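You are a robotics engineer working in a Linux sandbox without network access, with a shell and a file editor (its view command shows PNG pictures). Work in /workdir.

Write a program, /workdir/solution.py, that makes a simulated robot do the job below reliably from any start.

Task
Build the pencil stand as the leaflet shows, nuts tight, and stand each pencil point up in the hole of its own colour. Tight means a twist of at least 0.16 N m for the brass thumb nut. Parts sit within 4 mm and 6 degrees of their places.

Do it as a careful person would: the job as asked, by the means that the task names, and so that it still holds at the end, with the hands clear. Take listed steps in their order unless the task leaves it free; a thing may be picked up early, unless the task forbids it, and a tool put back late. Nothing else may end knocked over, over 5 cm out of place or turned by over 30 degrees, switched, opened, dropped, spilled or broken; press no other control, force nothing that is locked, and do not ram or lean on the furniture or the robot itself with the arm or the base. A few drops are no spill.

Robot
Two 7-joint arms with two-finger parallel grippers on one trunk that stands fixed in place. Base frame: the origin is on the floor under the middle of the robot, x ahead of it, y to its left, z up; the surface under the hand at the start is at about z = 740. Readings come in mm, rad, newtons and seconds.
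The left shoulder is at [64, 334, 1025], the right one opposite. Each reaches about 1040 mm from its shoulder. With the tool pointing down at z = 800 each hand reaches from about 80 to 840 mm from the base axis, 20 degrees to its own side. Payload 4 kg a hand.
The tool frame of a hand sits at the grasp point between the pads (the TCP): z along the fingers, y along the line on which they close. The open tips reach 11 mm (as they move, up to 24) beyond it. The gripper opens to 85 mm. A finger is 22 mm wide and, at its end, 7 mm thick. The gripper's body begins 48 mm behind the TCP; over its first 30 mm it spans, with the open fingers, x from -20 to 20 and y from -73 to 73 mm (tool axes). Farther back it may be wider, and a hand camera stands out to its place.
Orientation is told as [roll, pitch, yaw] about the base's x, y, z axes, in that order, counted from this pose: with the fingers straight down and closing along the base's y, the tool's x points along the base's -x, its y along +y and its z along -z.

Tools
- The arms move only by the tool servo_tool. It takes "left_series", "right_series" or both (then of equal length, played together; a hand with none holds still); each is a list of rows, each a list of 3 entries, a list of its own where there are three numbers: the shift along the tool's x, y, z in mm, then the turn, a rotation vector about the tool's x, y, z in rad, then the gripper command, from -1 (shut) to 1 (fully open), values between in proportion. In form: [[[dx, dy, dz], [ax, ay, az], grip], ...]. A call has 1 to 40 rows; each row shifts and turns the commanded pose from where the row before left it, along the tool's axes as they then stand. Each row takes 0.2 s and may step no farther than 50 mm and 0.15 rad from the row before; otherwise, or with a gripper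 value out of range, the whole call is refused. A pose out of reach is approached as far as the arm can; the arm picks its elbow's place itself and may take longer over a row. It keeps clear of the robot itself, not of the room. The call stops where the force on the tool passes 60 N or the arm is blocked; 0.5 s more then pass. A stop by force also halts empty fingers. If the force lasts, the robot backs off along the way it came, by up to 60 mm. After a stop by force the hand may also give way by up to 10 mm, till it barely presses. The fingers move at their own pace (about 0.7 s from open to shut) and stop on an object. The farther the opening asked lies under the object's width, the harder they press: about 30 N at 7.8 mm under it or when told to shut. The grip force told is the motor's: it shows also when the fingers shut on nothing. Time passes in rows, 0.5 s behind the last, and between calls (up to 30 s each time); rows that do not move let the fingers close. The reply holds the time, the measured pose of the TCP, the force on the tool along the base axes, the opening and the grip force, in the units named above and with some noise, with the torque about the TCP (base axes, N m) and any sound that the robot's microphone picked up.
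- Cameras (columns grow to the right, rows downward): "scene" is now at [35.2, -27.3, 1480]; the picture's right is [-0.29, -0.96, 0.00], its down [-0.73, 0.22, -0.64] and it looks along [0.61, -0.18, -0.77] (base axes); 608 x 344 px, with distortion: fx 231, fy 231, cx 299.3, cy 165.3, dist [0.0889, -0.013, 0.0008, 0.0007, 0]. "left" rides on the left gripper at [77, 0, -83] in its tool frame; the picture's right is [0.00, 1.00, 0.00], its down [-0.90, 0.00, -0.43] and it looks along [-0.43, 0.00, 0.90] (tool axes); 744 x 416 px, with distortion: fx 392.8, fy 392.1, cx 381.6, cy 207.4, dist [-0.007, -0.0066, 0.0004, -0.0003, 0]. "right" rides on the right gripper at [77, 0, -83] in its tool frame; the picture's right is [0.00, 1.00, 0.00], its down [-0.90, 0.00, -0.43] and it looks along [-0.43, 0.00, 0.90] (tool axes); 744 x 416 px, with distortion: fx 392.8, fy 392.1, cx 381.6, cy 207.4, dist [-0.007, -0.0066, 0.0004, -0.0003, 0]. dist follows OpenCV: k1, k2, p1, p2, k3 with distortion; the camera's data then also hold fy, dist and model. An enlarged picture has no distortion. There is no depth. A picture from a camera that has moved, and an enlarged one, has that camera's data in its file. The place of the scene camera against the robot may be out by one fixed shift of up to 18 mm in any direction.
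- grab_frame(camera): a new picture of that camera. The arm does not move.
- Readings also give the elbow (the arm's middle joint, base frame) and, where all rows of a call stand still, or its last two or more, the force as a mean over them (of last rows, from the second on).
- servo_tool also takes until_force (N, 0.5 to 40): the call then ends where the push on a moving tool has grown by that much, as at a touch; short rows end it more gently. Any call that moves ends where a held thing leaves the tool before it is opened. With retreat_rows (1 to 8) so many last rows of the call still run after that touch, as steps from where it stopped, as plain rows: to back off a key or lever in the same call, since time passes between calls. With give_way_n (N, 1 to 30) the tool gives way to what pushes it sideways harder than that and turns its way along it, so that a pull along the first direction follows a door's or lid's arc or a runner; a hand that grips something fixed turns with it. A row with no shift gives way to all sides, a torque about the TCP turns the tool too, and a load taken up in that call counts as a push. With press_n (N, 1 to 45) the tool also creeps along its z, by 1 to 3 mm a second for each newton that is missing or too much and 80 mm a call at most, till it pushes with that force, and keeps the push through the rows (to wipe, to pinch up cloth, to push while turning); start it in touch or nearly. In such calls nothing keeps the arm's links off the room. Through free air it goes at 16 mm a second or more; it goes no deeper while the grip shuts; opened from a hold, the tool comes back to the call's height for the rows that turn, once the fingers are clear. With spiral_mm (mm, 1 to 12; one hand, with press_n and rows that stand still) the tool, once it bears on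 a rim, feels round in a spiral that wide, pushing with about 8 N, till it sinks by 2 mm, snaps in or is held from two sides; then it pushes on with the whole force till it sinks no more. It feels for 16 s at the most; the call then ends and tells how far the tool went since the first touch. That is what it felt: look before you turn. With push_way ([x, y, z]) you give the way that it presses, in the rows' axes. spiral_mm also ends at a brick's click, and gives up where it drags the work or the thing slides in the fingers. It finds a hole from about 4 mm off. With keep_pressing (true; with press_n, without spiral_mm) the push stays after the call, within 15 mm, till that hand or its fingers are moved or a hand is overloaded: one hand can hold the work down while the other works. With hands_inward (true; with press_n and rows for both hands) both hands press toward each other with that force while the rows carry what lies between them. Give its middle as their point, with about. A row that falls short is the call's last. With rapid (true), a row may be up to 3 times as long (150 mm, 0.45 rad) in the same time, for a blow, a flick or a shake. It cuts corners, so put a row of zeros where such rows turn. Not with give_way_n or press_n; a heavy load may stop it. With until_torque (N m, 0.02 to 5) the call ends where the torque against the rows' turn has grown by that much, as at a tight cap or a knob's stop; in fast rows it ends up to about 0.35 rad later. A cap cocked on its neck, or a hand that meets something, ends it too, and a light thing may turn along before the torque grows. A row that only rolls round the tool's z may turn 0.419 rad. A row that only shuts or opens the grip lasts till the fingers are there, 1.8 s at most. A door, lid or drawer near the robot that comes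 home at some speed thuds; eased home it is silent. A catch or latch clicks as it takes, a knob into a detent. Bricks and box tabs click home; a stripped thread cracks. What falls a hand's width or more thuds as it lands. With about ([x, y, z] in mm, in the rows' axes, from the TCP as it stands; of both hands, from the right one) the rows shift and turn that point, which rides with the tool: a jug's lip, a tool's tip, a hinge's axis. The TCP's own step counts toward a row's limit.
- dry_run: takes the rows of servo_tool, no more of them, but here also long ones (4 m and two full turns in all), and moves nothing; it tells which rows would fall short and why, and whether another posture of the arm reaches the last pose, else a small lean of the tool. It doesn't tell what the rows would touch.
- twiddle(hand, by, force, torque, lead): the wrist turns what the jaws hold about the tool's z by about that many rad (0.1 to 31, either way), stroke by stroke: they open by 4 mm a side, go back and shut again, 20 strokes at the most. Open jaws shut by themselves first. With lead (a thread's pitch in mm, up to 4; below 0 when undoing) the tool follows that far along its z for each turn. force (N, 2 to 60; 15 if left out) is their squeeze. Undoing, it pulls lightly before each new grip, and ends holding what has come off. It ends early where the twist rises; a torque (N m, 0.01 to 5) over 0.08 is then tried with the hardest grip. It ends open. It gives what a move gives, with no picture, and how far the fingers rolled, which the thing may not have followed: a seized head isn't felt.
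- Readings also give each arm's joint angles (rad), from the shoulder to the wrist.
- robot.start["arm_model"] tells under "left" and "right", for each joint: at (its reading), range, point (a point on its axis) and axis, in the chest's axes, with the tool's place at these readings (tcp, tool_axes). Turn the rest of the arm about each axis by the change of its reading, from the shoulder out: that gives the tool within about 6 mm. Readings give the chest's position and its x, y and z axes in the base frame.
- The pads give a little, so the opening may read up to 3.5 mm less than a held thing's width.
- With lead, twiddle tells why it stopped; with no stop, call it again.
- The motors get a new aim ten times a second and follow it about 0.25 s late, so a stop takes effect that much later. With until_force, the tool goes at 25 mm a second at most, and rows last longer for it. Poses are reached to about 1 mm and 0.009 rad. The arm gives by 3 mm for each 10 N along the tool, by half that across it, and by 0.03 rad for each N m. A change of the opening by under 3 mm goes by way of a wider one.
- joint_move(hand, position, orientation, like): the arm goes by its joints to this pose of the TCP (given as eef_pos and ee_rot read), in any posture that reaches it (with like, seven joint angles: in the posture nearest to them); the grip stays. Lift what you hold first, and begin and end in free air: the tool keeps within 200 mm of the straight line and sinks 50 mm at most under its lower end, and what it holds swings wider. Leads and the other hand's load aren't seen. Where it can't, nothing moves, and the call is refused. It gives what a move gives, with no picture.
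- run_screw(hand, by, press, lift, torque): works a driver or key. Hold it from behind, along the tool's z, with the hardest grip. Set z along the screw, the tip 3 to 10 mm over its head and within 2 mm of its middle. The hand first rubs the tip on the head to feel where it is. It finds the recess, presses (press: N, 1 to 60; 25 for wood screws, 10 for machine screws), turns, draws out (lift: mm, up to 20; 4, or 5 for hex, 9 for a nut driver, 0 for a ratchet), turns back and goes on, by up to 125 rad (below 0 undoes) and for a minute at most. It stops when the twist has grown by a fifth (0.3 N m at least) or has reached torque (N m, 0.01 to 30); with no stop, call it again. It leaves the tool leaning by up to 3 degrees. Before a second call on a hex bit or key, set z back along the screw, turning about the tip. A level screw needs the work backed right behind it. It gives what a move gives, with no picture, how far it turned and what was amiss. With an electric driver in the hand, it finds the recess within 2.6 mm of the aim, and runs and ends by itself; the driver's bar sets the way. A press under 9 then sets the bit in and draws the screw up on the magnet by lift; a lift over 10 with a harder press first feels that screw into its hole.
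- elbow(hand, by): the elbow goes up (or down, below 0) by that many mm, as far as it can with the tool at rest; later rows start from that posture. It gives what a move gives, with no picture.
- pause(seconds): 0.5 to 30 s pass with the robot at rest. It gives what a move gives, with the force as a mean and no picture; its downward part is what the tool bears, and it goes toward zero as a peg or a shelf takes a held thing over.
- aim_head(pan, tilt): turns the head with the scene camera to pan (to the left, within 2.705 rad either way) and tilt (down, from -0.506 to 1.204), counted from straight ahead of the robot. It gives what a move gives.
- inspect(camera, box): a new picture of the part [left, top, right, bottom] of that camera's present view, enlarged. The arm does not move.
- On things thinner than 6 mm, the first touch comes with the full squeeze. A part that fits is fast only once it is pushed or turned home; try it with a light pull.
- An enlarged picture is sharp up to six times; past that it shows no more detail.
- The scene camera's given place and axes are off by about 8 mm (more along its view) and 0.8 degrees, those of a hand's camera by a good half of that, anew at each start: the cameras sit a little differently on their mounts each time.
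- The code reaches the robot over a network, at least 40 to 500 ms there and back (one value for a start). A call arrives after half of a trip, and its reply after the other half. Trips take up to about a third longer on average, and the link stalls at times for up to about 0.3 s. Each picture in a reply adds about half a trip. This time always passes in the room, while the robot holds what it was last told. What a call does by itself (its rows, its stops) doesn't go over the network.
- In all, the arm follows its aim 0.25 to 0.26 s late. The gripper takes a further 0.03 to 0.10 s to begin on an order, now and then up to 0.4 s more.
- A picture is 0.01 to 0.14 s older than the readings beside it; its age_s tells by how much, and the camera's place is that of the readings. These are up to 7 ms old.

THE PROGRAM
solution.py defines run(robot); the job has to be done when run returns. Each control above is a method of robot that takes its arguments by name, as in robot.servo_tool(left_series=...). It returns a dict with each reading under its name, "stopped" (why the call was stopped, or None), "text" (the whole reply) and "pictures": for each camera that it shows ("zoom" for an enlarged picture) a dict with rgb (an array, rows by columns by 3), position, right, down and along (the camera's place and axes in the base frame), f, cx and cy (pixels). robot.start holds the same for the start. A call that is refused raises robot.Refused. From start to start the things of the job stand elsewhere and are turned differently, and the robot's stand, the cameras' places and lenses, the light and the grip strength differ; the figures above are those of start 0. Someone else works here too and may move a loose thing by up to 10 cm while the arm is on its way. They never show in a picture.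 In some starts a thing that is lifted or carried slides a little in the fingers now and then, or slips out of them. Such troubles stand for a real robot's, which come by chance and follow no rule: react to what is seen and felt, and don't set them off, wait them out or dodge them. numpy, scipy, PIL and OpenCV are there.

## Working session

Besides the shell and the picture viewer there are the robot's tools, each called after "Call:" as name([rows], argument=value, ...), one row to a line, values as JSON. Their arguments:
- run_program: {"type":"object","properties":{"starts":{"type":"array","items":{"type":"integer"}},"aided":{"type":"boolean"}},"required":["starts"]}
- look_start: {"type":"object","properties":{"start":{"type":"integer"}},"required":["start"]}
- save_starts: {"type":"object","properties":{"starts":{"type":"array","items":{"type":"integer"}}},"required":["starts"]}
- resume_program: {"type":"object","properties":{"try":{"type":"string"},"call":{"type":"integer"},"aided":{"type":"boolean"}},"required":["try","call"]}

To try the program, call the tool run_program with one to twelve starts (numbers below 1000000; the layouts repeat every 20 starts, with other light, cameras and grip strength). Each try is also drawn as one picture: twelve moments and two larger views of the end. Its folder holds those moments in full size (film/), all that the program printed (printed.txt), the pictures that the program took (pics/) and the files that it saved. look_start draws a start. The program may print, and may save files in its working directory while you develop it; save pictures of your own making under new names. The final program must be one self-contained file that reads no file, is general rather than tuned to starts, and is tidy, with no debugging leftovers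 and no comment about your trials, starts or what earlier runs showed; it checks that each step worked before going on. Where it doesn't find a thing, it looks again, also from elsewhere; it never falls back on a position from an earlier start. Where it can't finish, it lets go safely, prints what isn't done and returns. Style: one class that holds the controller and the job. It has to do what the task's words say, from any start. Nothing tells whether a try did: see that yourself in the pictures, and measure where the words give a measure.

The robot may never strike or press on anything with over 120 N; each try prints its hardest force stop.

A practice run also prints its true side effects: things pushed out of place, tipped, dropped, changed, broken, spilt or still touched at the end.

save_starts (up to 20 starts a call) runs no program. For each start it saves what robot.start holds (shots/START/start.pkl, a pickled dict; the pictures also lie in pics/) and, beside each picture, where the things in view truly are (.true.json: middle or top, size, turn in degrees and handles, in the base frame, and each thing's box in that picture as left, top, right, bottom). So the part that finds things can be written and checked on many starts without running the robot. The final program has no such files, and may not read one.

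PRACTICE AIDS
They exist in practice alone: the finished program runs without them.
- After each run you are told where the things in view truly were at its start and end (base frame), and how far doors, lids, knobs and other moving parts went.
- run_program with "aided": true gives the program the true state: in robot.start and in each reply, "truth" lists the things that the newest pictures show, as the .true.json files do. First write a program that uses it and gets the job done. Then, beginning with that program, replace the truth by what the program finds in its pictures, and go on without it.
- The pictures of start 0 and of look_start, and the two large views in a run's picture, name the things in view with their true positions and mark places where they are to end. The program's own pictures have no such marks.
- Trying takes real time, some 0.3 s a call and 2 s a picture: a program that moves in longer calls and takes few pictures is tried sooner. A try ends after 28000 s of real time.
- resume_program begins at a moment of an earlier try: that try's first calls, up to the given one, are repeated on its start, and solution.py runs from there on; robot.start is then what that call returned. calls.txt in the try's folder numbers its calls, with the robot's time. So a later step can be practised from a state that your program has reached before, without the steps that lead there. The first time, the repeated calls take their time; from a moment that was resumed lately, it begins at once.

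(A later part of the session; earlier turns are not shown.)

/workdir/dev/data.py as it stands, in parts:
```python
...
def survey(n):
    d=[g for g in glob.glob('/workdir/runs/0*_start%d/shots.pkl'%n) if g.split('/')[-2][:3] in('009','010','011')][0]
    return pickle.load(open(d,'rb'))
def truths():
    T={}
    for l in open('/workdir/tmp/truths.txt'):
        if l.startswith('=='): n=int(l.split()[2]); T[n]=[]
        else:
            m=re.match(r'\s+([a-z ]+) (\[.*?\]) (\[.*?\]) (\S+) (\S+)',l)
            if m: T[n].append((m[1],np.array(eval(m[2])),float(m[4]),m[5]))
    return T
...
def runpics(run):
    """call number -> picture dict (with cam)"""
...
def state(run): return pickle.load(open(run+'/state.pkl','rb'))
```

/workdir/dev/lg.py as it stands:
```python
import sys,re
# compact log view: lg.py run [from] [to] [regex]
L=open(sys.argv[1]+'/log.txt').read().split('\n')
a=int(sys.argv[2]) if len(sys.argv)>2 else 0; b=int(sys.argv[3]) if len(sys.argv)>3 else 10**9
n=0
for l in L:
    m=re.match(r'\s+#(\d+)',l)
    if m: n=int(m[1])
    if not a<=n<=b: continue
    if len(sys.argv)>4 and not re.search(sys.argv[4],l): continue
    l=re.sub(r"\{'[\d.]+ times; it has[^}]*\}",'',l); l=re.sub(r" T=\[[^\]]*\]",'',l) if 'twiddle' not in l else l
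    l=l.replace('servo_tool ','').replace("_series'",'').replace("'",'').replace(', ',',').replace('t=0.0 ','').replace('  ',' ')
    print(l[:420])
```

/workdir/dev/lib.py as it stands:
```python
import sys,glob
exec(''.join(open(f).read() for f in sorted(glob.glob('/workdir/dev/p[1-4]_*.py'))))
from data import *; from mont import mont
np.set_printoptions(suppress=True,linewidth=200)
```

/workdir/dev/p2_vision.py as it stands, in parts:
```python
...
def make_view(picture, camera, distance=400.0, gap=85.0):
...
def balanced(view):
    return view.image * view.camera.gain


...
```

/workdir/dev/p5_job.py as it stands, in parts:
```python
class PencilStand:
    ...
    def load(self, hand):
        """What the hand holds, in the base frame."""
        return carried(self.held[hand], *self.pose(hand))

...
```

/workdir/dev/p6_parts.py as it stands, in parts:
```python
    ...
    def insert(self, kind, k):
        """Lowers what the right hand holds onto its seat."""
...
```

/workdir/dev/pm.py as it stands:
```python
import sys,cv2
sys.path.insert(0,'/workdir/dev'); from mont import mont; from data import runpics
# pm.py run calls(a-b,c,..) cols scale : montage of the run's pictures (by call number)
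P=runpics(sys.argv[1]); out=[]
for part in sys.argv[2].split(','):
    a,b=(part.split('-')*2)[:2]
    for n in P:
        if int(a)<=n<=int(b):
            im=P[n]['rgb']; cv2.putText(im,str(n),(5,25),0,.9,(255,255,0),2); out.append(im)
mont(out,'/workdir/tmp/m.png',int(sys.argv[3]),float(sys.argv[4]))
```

```bash
cd /workdir; python3 dev/lg.py runs/015_start0 74 130 | cut -c1-330 | grep -v inspect
```

```text
 #74 t=191.2 {right: 11} right p=[656.7,48.9,835.0] F=[0.1,0.6,0.6] w=29.9 ff=0.0 j=[0.6,1.2,0.3,0.5,-0.3,1.5,0.1] 
SEEN <spacer [655.7 44.7 774. ] [-0. 0. 1.] 0.75> 0.98 [-0.07 -0.83 -0. ]
 #76 t=192.7 {right: 1} right p=[654.6,44.8,823.9] F=[-0.1,0.0,0.1] w=29.9 ff=0.0 j=[0.6,1.2,0.3,0.5,-0.3,1.4,0.2] 
 #77 t=193.7 {right: 1} right p=[657.7,44.6,823.3] F=[-0.2,-0.9,-1.2] w=29.7 ff=0.1 j=[0.6,1.2,0.3,0.5,-0.3,1.4,0.2] 
 #78 t=195.5 {right: 1} right p=[655.1,46.0,825.1] F=[-0.2,-0.8,-0.6] w=29.7 ff=0.0 j=[0.6,1.2,0.3,0.5,-0.3,1.4,0.2] 
 #79 t=196.5 {right: 1} right p=[655.5,44.0,824.4] F=[-0.1,-0.9,0.3] w=29.7 ff=0.1 j=[0.6,1.2,0.3,0.5,-0.3,1.4,0.2] 
 #80 t=198.6 {right: 6,until_force: 6} right p=[655.7,45.2,799.0] F=[0.0,-0.4,0.1] w=29.7 ff=0.1 j=[0.6,1.2,0.3,0.6,-0.3,1.4,0.2] 
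 #81 t=199.8 {right: 1} right p=[655.7,45.1,799.1] F=[0.4,0.8,0.3] w=17.6 ff=30.0 j=[0.6,1.2,0.3,0.6,-0.3,1.4,0.2] 
 #82 t=200.8 {right: 1} right p=[655.9,45.0,823.8] F=[-0.3,-0.7,-1.1] w=17.6 ff=29.8 j=[0.6,1.2,0.3,0.5,-0.3,1.4,0.2] 
HELD <spacer [ 0.  0. 25.1] [ 0.002 -0.  -1.  ] 0.75>
> insert [spacer,2] 
 #83 t=203.5 {right: 8} right p=[621.7,-175.1,895.5] F=[0.1,0.1,0.7] w=17.6 ff=30.4 j=[0.4,0.8,0.4,1.2,-0.3,1.2,0.2] 
STAND [ 611.87 -211.5  766.85  -0.03] 0.69 [ 0.34 -1.41 -0.  -0.02]
 #85 t=205.0 {right: 1} right p=[620.5,-177.1,884.8] F=[0.1,-0.4,-0.1] w=17.6 ff=29.8 j=[0.4,0.8,0.4,1.2,-0.3,1.2,0.2] 
 #86 t=206.0 {right: 1} right p=[621.2,-175.6,885.5] F=[-0.7,-0.6,0.2] w=17.6 ff=29.8 j=[0.4,0.8,0.4,1.2,-0.3,1.2,0.2] 
ABOVE [ 0.33 -0.21 68.56]
 #87 t=207.6 {right: 6,until_force: 3} right p=[619.7,-174.5,883.1] F=[-0.1,1.0,1.6] w=17.6 ff=30.0 j=[0.4,0.8,0.4,1.2,-0.3,1.2,0.2] {stopped: "stopped in row 4 (right hand): the force on the tool changed by as much as was asked; the commanded pose now lies on the rows line,as far along as the tool got",stopped in row 4 (right h
TOUCH True [-1.17 0.89 66.16]
 #88 t=223.1 {right: 1,press_n: 8,spiral_mm: 4,push_way: [-0.002,0.0,1.0]} right p=[622.9,-178.0,814.8] F=[-0.6,-0.6,0.5] w=16.7 ff=29.6 j=[0.4,0.9,0.3,1.3,-0.3,1.0,0.3] {stopped: stopped in row 1 (right hand): it sank and bears again,or is held from two sides; the commanded pose is now the measured one,the right tool went since
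   TEXT the right tool went since the first touch: [3.0,-3.2,-67.9] | stopped in row 1 (right hand): it sank and bears again,or is held from two sides; the commanded pose is now the measured one
SPIRAL [ 2.16 -2.52 -2.14]
< insert <spacer [ 621. -175.4 791.9] [0. 0. 1.] 0>
> release [right] 
 #89 t=224.3 {right: 1} right p=[623.0,-178.0,814.6] F=[0.7,0.3,0.6] w=25.3 ff=0.0 j=[0.4,0.9,0.3,1.3,-0.3,1.0,0.3] 
 #90 t=225.6 {right: 2} right p=[622.0,-178.4,844.2] F=[0.0,-0.1,-1.4] w=26.0 ff=0.0 j=[0.4,0.8,0.3,1.3,-0.3,1.1,0.2] 
< release <spacer [ 623.1 -177.9 789.7] [-0.007 -0.004 1.  ] 0.75>
> fit [ring,0] 
> examine [<ring [629. 168. 764.] [0. 0. 1.] 0>] 
 #91 t=229.5 {right: 13} right p=[637.1,115.7,896.1] F=[0.3,-0.9,-0.6] w=26.0 ff=0.0 j=[0.7,1.1,0.6,0.7,-0.8,1.4,-1.8] 
 #93 t=236.0 {right: 15} right p=[577.8,178.4,898.9] F=[-0.1,-0.9,0.2] w=26.0 ff=0.0 j=[0.8,1.1,-0.5,0.7,0.8,1.4,1.8] 
< fit_wheel [[629.2 168.09 768.45  1.31],0.71]
RING [0.93,0.93] [629.2 168.09 768.45  1.31] 0.71
> gripping [<ring [629.2 168.1 764.5] [0. 0. 1.] 0>,[<ring [ 611.5 -210.1 820.9] [0. 0. 1.] 0>,<ring [ 611.5 -210.1 820.9] [0. 0. 1.] 0>,<ring [ 611.5 -210.1 820.9] [0. 0. 1.] 0>]] 
< gripping [[614.15 126.75 782.24],R(z=[ 0. -0. -1.],x=[ 0.94 -0.34 0. ]),63.00,<ring [629.2 168.1 764.5] [0. 0. 1.] 0>]
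> pick [<ring [629.2 168.1 764.5] [0. 0. 1.] 0>,[614.15 126.75 782.24],R(z=[ 0. -0. -1.],x=[ 0.94 -0.34 0. ]),63.00,<ring [629.2 168.1 764.5] [0. 0. 1.] 0>] 
 #95 t=241.5 {right: 14} right p=[610.7,129.6,819.2] F=[-1.1,0.6,0.6] w=63.0 ff=0.0 j=[0.8,1.3,0.7,0.4,-0.7,1.6,-0.9] 
SEEN <ring [628.7 168.5 764.5] [0. 0. 1.] 0> 0.57 [-0.47 0.36 -0. ]
 #97 t=243.0 {right: 1} right p=[614.6,127.1,806.6] F=[0.1,0.0,0.3] w=63.0 ff=0.1 j=[0.8,1.3,0.7,0.4,-0.7,1.5,-0.9] 
 #98 t=244.1 {right: 1} right p=[614.3,126.0,806.2] F=[-0.6,-0.1,0.0] w=63.0 ff=0.1 j=[0.8,1.3,0.7,0.4,-0.7,1.5,-0.9] 
 #99 t=245.1 {right: 1} right p=[614.2,126.9,806.3] F=[0.3,-0.7,0.2] w=63.0 ff=0.1 j=[0.8,1.3,0.7,0.4,-0.7,1.5,-0.9] 
 #100 t=246.9 {right: 5,until_force: 6} right p=[614.4,127.2,783.7] F=[-0.1,0.4,0.6] w=63.0 ff=0.0 j=[0.8,1.3,0.7,0.4,-0.7,1.5,-0.9] 
 #101 t=247.9 {right: 1} right p=[614.8,126.6,782.1] F=[0.6,-0.4,0.7] w=63.0 ff=0.0 j=[0.8,1.3,0.7,0.4,-0.7,1.5,-0.9] 
 #102 t=249.0 {right: 1} right p=[613.4,127.0,781.7] F=[1.0,0.3,0.6] w=63.0 ff=0.1 j=[0.8,1.3,0.7,0.4,-0.7,1.5,-0.9] 
 #103 t=250.7 {right: 1} right p=[613.5,126.8,781.9] F=[-1.0,0.3,3.3] w=51.6 ff=29.2 j=[0.8,1.3,0.7,0.4,-0.7,1.5,-0.9] 
 #104 t=251.7 {right: 1} right p=[613.6,126.0,804.1] F=[0.1,-0.6,-2.6] w=51.6 ff=29.4 j=[0.8,1.3,0.7,0.4,-0.7,1.5,-0.9] 
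HELD <ring [ 0.2 -44.  17.4] [ 0.004 0.  -1.  ] 0>
> insert [ring,0] 
 #105 t=254.9 {right: 11} right p=[631.0,-252.2,864.5] F=[-0.2,0.1,-0.8] w=51.6 ff=29.4 j=[0.4,0.8,0.5,1.3,-0.4,1.1,0.6] 
STAND [ 611.94 -210.22 766.85  0.01] 0.2 [ 0.4 -0.13 0.  0.01]
 #107 t=256.5 {right: 1} right p=[630.2,-249.6,856.7] F=[-0.1,-0.2,-0.3] w=51.6 ff=30.0 j=[0.4,0.8,0.5,1.3,-0.4,1.1,0.6] 
 #108 t=257.5 {right: 1} right p=[630.3,-249.6,856.6] F=[0.1,0.6,-1.5] w=51.6 ff=29.4 j=[0.4,0.8,0.5,1.3,-0.4,1.1,0.6] 
 #109 t=258.5 {right: 1} right p=[629.8,-250.6,858.0] F=[0.2,-0.3,-0.8] w=51.6 ff=29.1 j=[0.4,0.8,0.5,1.3,-0.4,1.1,0.6] 
ABOVE [ 0.14 -0.34 19.88]
 #110 t=260.2 {right: 6,until_force: 3} right p=[629.5,-249.4,854.0] F=[-0.1,0.3,0.1] w=51.6 ff=29.2 j=[0.4,0.8,0.5,1.3,-0.4,1.1,0.6] {stopped: "stopped in row 5 (right hand): the force on the tool changed by as much as was asked; the commanded pose now lies on the rows line,as far along as the tool got",stopped in row 5 (right 
TOUCH True [-0.16 0.86 15.88]
 #111 t=267.3 {right: 1,press_n: 8,spiral_mm: 4,push_way: [-0.004,-0.0,1.0]} right p=[629.2,-253.3,836.2] F=[0.5,-0.6,-0.3] w=51.6 ff=30.0 j=[0.3,0.9,0.4,1.3,-0.4,1.1,0.6] {stopped: stopped in row 1 (right hand): it sank and bears again,or is held from two sides; the commanded pose is now the measured one,the right tool went sin
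   TEXT the right tool went since the first touch: [0.2,-4.0,-17.6] | stopped in row 1 (right hand): it sank and bears again,or is held from two sides; the commanded pose is now the measured one
SPIRAL [ 0.53 -1.81 0.08]
< insert <ring [ 611.5 -210.1 820.9] [0. 0. 1.] 0>
> release [right] 
 #112 t=268.6 {right: 1} right p=[629.3,-253.5,836.1] F=[0.5,0.1,0.1] w=58.7 ff=0.0 j=[0.3,0.9,0.4,1.3,-0.4,1.1,0.6] 
 #113 t=270.0 {right: 3} right p=[631.0,-254.5,866.2] F=[-0.3,0.9,0.2] w=58.7 ff=0.0 j=[0.3,0.8,0.4,1.3,-0.4,1.2,0.6] 
< release <ring [ 612.1 -211.9 820.9] [ 0.021 -0.044 0.999] 0>
> fit [nut,0] 
> examine [<nut [ 494.9 -164.8 747.6] [-0.029 0.041 0.999] 0.38>] 
 #114 t=274.1 {right: 11} right p=[483.3,-216.3,880.9] F=[0.3,0.2,0.7] w=58.7 ff=0.1 j=[0.6,0.6,0.9,2.0,-1.0,1.0,-1.0] 
 #116 t=280.4 {right: 15} right p=[449.4,-135.5,881.4] F=[0.4,-0.5,-1.1] w=58.7 ff=0.1 j=[0.2,0.6,-0.7,1.9,0.9,0.9,1.1] 
< find_parts [<nut [ 493.9 -163.7 748.8] [0.003 0.031 1.  ] 0.7>]
> gripping [<nut [ 493.9 -163.7 748.6] [0. 0. 1.] 0.38>,[<nut [ 636.9 -235.6 831.4] [0. 0. 1.] 0>]] 
< gripping [[ 493.91 -163.71 768.53],R(z=[ 0. -0. -1.],x=[ 0.95 0.32 -0. ]),35.00,<nut [ 493.9 -163.7 748.6] [0. 0. 1.] 0.38>]
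> pick [<nut [ 493.9 -163.7 748.6] [0. 0. 1.] 0.38>,[ 493.91 -163.71 768.53],R(z=[ 0. -0. -1.],x=[ 0.95 0.32 -0. ]),35.00,<nut [ 493.9 -163.7 748.6] [0. 0. 1.] 0.38>] 
 #118 t=285.8 {right: 11} right p=[494.2,-162.9,803.5] F=[0.4,-0.6,-0.3] w=34.8 ff=0.1 j=[0.6,0.7,0.4,1.8,-0.4,0.7,0.3] 
SEEN <nut [ 493.8 -164.3 748.6] [0. 0. 1.] 0.38> 0.66 [-0.1 -0.63 -0. ]
 #120 t=287.3 {right: 1} right p=[493.0,-163.6,792.7] F=[0.8,0.0,-0.5] w=34.8 ff=0.0 j=[0.6,0.7,0.4,1.8,-0.4,0.7,0.3] 
 #121 t=288.3 {right: 1} right p=[494.0,-164.3,793.8] F=[0.5,-0.5,0.7] w=34.8 ff=0.0 j=[0.6,0.7,0.4,1.8,-0.4,0.7,0.3] 
 #122 t=290.3 {right: 6,until_force: 6} right p=[494.5,-164.7,768.0] F=[0.0,0.6,-0.9] w=34.8 ff=0.0 j=[0.6,0.8,0.4,1.8,-0.4,0.7,0.3] 
 #123 t=291.4 {right: 1} right p=[493.1,-164.1,769.1] F=[0.2,0.3,0.2] w=34.8 ff=0.1 j=[0.6,0.8,0.4,1.8,-0.4,0.7,0.3] 
 #124 t=292.6 {right: 1} right p=[493.8,-163.1,768.3] F=[-0.5,0.1,-0.3] w=34.8 ff=0.0 j=[0.6,0.8,0.4,1.8,-0.4,0.7,0.3] 
 #125 t=293.7 {right: 1} right p=[494.5,-164.6,768.2] F=[-0.6,0.4,0.7] w=34.8 ff=0.0 j=[0.6,0.8,0.4,1.8,-0.4,0.7,0.3] 
 #126 t=294.7 {right: 1} right p=[493.9,-165.6,769.2] F=[-0.7,1.1,0.4] w=34.8 ff=0.1 j=[0.6,0.8,0.4,1.8,-0.4,0.7,0.3] 
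 #127 t=296.1 {right: 1} right p=[493.2,-165.1,769.2] F=[0.1,1.1,-0.1] w=23.7 ff=29.7 j=[0.6,0.8,0.4,1.8,-0.4,0.7,0.3] 
 #128 t=297.2 {right: 1} right p=[492.4,-165.1,796.5] F=[-0.6,0.7,-0.4] w=23.7 ff=29.7 j=[0.6,0.7,0.4,1.8,-0.4,0.7,0.3] 
HELD <nut [ 1.  0. 20.6] [ 0.  -0.003 -1.  ] 0.38>
> insert [nut,0] 
 #129 t=299.6 {right: 7} right p=[601.4,-220.2,871.6] F=[-1.4,-2.6,-0.5] w=0.0 ff=23.9 j=[0.5,0.8,0.5,1.4,-0.4,1.1,0.3] {stopped: stopped in row 7 (right hand): the held thing left the tool; the commanded pose is now the measured one,heard: thud,stopped in row 7 (right hand): the held thing left the tool; the commanded pose is n
! insert a hand was stopped on its way: stopped in row 7 (right hand): the held thing left the tool; the commanded pose is now the measured one
! fit a hand was stopped on its way: stopped in row 7 (right hand): the held thing left the tool; the commanded pose is now the measured one
```

```bash
cd /workdir; python3 dev/lg.py runs/015_start0 57 70 | cut -c1-250 | grep -v inspect; python3 dev/pm.py runs/015_start0 22-26,38,106,119 3 0.7; python3 dev/lg.py runs/015_start12 19 44 '^[<>!\[A-Z]' | cut -c1-400
```

```text
 #57 t=153.2 {right: 1} right p=[764.0,-34.2,790.6] F=[-0.8,-0.7,-0.5] w=30.0 ff=0.2 j=[0.5,1.3,0.6,0.5,-0.6,1.3,0.3] 
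 #58 t=154.6 {right: 1} right p=[763.8,-34.4,789.7] F=[0.2,-0.5,0.4] w=16.4 ff=29.7 j=[0.5,1.3,0.6,0.5,-0.6,1.3,0.3] 
 #59 t=155.8 {right: 1} right p=[762.9,-36.1,814.5] F=[0.7,-0.2,0.2] w=16.4 ff=30.0 j=[0.5,1.3,0.6,0.5,-0.6,1.3,0.3] 
HELD <spacer [-1.8 0. 23.7] [ 0.173 0.003 -0.985] 0.42>
> insert [spacer,1] 
 #60 t=159.1 {right: 9} right p=[573.9,-220.6,892.5] F=[0.2,0.7,-0.3] w=16.4 ff=29.7 j=[0.7,0.6,0.7,1.7,-0.6,0.9,0.6] 
STAND [ 611.7 -211.41 766.85  -0.03] 0.96 [ 0.16 -1.32 0.  -0.02]
 #62 t=160.7 {right: 1} right p=[574.6,-220.6,883.2] F=[0.2,0.0,0.4] w=16.4 ff=29.8 j=[0.6,0.6,0.7,1.7,-0.6,0.8,0.6] 
 #63 t=161.7 {right: 1} right p=[574.7,-219.4,884.9] F=[-0.1,0.9,-0.3] w=16.4 ff=29.9 j=[0.6,0.6,0.7,1.7,-0.6,0.8,0.6] 
 #64 t=162.7 {right: 1} right p=[573.6,-220.1,884.8] F=[0.0,0.3,-0.1] w=16.4 ff=29.9 j=[0.6,0.6,0.7,1.7,-0.6,0.8,0.6] 
 #65 t=163.8 {right: 1} right p=[574.7,-220.4,883.5] F=[0.5,0.0,0.5] w=16.4 ff=29.8 j=[0.6,0.6,0.7,1.7,-0.6,0.8,0.6] 
ABOVE [ 0.22 -0.42 68.03]
 #66 t=165.2 {right: 6,until_force: 3} right p=[575.0,-219.6,881.7] F=[0.8,0.1,0.3] w=16.4 ff=30.0 j=[0.6,0.6,0.7,1.7,-0.6,0.8,0.6] {stopped: "stopped in row 3 (right hand): the force on the tool changed by as much as was asked; the commanded pose no
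TOUCH True [ 0.52 0.38 66.23]
 #67 t=173.6 {right: 1,press_n: 8,spiral_mm: 4,push_way: [-0.1731,-0.0029,0.9849]} right p=[575.4,-220.5,815.5] F=[0.5,0.1,-0.2] w=16.4 ff=29.9 j=[0.6,0.7,0.6,1.8,-0.7,0.7,0.7] {stopped: stopped in row 1 (right hand): it sank and bears again,or is he
   TEXT the right tool went since the first touch: [0.1,-1.1,-66.1] | stopped in row 1 (right hand): it sank and bears again,or is held from two sides; the commanded pose is now the measured one
SPIRAL [ 1.17 -0.45 0.06]
< insert <spacer [ 576.7 -219.3 791.9] [0. 0. 1.] 0>
> release [right] 
 #68 t=174.8 {right: 1} right p=[575.4,-220.5,815.4] F=[0.7,-0.2,0.0] w=25.8 ff=0.0 j=[0.6,0.7,0.6,1.8,-0.7,0.7,0.7] 
 #69 t=176.0 {right: 2} right p=[571.5,-222.4,844.1] F=[0.4,-0.2,-0.1] w=25.8 ff=0.1 j=[0.6,0.7,0.6,1.8,-0.6,0.7,0.6] 
< release <spacer [ 577.9 -219.7 791.9] [-0.009 -0.008 1.  ] 0.42>
> fit [spacer,2] 
> examine [<spacer [656.4 45.1 773.7] [-0.005 0.005 1.  ] 0.75>] 
 #70 t=179.9 {right: 12} right p=[654.5,-8.8,905.7] F=[1.5,0.2,0.0] w=25.8 ff=0.0 j=[0.7,1.0,0.9,1.0,-1.1,1.4,-1.5] 
< fit_wheel [[ 556.21 -196.64 765.76  0.47],0.90]
< fit_wheel [[ 556.15 -196.6  765.76  0.47],0.90]
< calibrate [view,view,view,view]
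> take_stock [[view,view,view,view]] 
< find_parts [<cup [ 697.4 -135.3 781.9] [0.013 0.005 1.  ] 0.42>]
< find_parts [<spacer [444.1 -22.1 776.1] [0.002 0.087 0.996] 0.19>,<spacer [522.3 -91. 765.8] [-0.027 -0.001 1.  ] 0.19>]
< find_parts [<nut [622.4 -59.4 755.1] [-0.01 -0.03  0.999] 0.37>,<nut [ 688.6 -201.3 746.9] [-0.236 -0.041 0.971] 0.34>,<nut [485.4 -20.5 748.1] [-0.035 -0.003 0.999] 0.27>]
[<ring [588. 160.5 764. ] [0. 0. 1.] 0>,<cup [ 697.4 -135.3 781.9] [0.013 0.005 1.  ] 0.42>,<spacer [444.1 -22.1 776.1] [0.002 0.087 0.996] 0.19>,<spacer [522.3 -91. 765.8] [-0.027 -0.001 1.  ] 0.19>,<nut [622.4 -59.4 755.1] [-0.01 -0.03  0.999] 0.37>,<nut [ 688.6 -201.3 746.9] [-0.236 -0.041 0.971] 0.34>,<nut [485.4 -20.5 748.1] [-0.035 -0.003 0.999] 0.27>]
> fit [spacer,0] 
> examine [<spacer [522.3 -91. 765.8] [-0.027 -0.001 1.  ] 0.19>] 
< find_parts [<spacer [521.5 -92.5 766.6] [ 0.013 -0.021 1.  ] 0.61>]
> gripping [<spacer [521.6 -92.4 766.2] [ 0. -0. 1.] 0.19>,[<spacer [ 567.5 -161.2 790.8] [0. 0. 1.] 0>]] 
< gripping [[521.62 -92.39 791.25],R(z=[-0. 0. -1.],x=[ 0.9  0.43 -0. ]),30.00,<spacer [521.6 -92.4 766.2] [ 0. -0. 1.] 0.19>]
> pick [<spacer [521.6 -92.4 766.2] [ 0. -0. 1.] 0.19>,[521.62 -92.39 791.25],R(z=[-0. 0. -1.],x=[ 0.9  0.43 -0. ]),30.00,<spacer [521.6 -92.4 766.2] [ 0. -0. 1.] 0.19>] 
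SEEN <spacer [520.6 -91.6 766.2] [0. 0. 1.] 0.19> 0.89 [-1.05 0.81 -0. ]
HELD <spacer [ 0.3 0. 25. ] [-0.002 -0.003 -1.  ] 0.19>
> insert [spacer,0] 
STAND [ 555.35 -195.49 765.76  2.03] 0.69 [-0.63 -0.16 0.  0. ]
ABOVE [ 0.25 -0.03 68.8 ]
TOUCH False [ 0.14 -0.26 57.1 ]
TOUCH [-0.26 -0.46 3.3 ]
TOUCH [-0.16 -0.36 1.2 ]
< insert <spacer [ 567.5 -161.2 790.8] [0. 0. 1.] 0>
> release [right] 
< release <spacer [ 567.3 -161.6 792. ] [-0.001 0.001 1.  ] 0.19>
> fit [spacer,1] 
> examine [<spacer [444.1 -22.1 776.1] [0.002 0.087 0.996] 0.19>] 
< find_parts []
! examine the spacer is not where it was
! fit the spacer is not where it was
```

View /workdir/tmp/m.png

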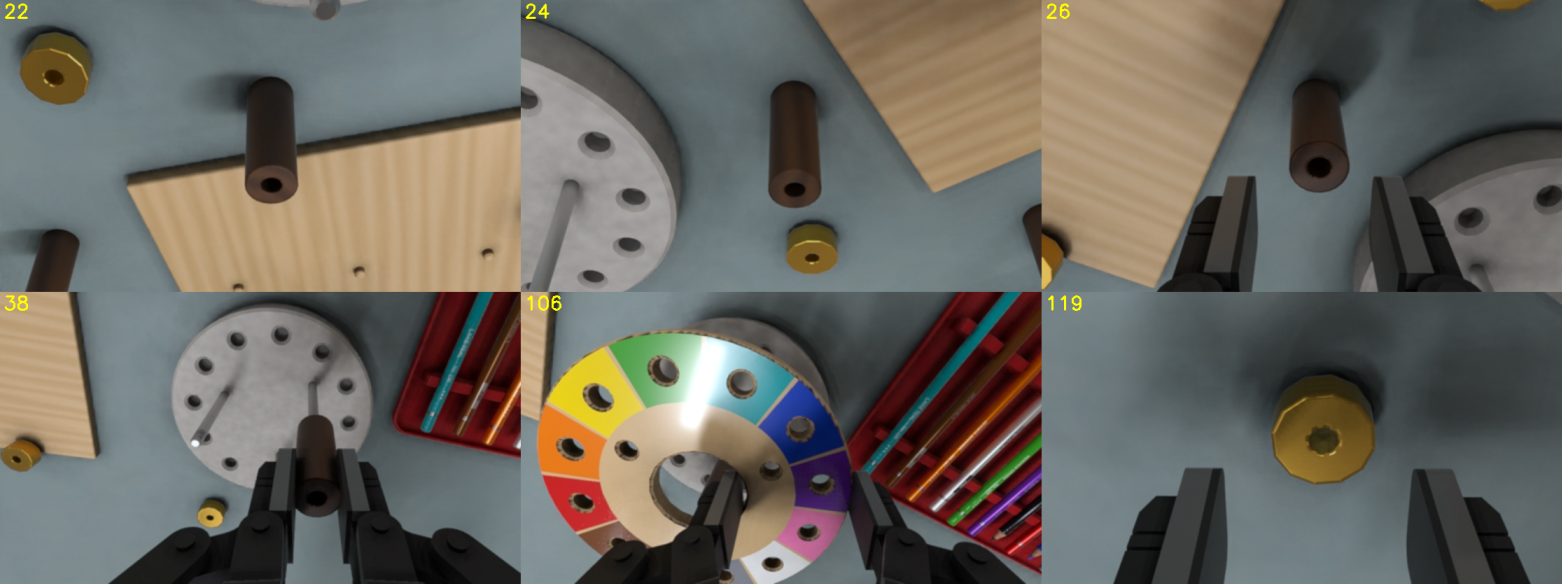

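View /workdir/runs/015_start0/film.png

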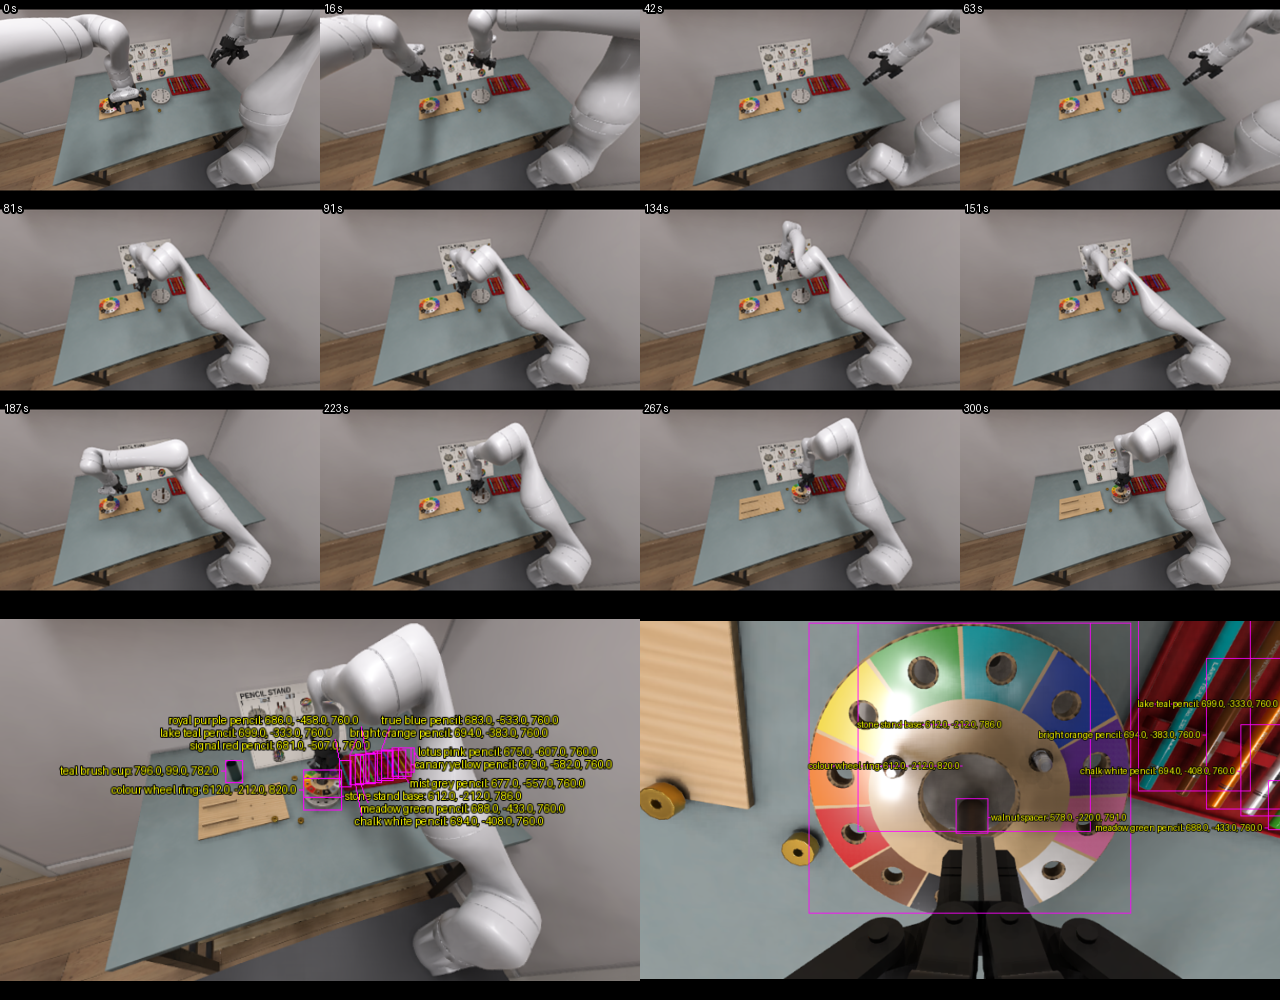

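```bash
cd /workdir; python3 dev/pm.py runs/015_start12 3-7,41,43 2 0.9
```

```text
(no output)
```

View /workdir/tmp/m.png

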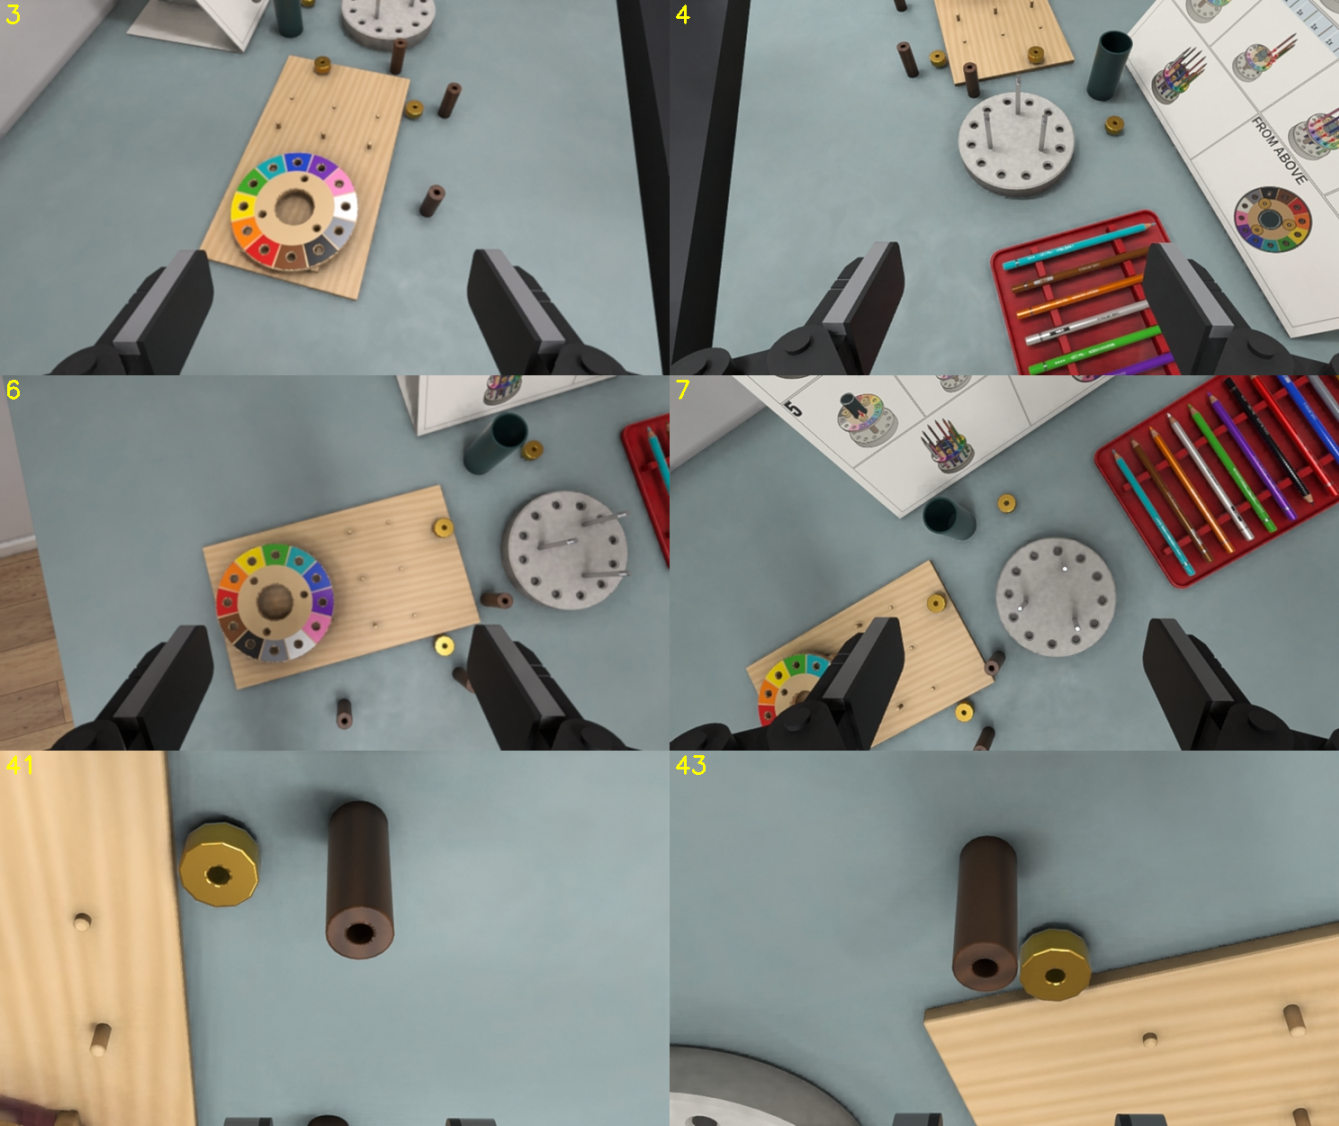

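```bash
cd /workdir; cat > tmp/t2.py <<'E'
import sys; sys.path.insert(0,'dev')
from lib import *
import matplotlib; matplotlib.use('Agg'); import matplotlib.pyplot as plt
T=truths(); C=pickle.load(open('tmp/calib.pkl','rb'))
print(type(C), C[0] if not isinstance(C[0],tuple) else [type(x) for x in C[0]])
E
python3 tmp/t2.py; python3 - <<'E'
import sys; sys.path.insert(0,'/workdir/dev')
from lib import *
print({k:(v if k!='rgb' else 0) for k,v in survey(0)[0].items()}.keys())
for run,pts in (('015_start12',{41:[(400,120),(380,120),(420,120),(400,70),(400,175),(345,70)],43:[(355,160),(340,160),(372,160),(355,110),(395,110)]}),('015_start0',{22:[(385,200),(365,200),(405,200),(385,130),(335,135)],24:[(390,200),(370,200),(412,200),(390,140)]})):
    S=state('/workdir/runs/'+run); P=runpics('/workdir/runs/'+run)
    for n,l in pts.items():
        v=make_view(P[n],S['cameras']['right']); b=balanced(v)
        print(run,n,S['cameras']['right'].gain,[b[y,x].round().astype(int).tolist() for x,y in l])
E
```

```text
dict_keys(['position', 'right', 'down', 'along', 'f', 'cx', 'cy', 'age_s', 'rgb', 'tag', 'cam', 'read'])
015_start12 41 [0.8961477  0.8909309  0.90540653] [[45, 36, 30], [41, 35, 30], [47, 40, 36], [40, 32, 28], [100, 78, 68], [74, 81, 82]]
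015_start12 43 [0.8961477  0.8909309  0.90540653] [[51, 38, 28], [48, 37, 29], [41, 32, 27], [40, 31, 25], [70, 77, 78]]
015_start0 22 [1.0566114 1.040263  1.0306727] [[36, 29, 25], [44, 33, 28], [44, 35, 28], [32, 28, 25], [55, 60, 60]]
015_start0 24 [1.0566114 1.040263  1.0306727] [[57, 39, 27], [44, 33, 27], [54, 36, 24], [41, 30, 23]]Traceback (most recent call last):
  File "/workdir/tmp/t2.py", line 3, in <module>
    import matplotlib; matplotlib.use('Agg'); import matplotlib.pyplot as plt
    ^^^^^^^^^^^^^^^^^
ModuleNotFoundError: No module named 'matplotlib'
```

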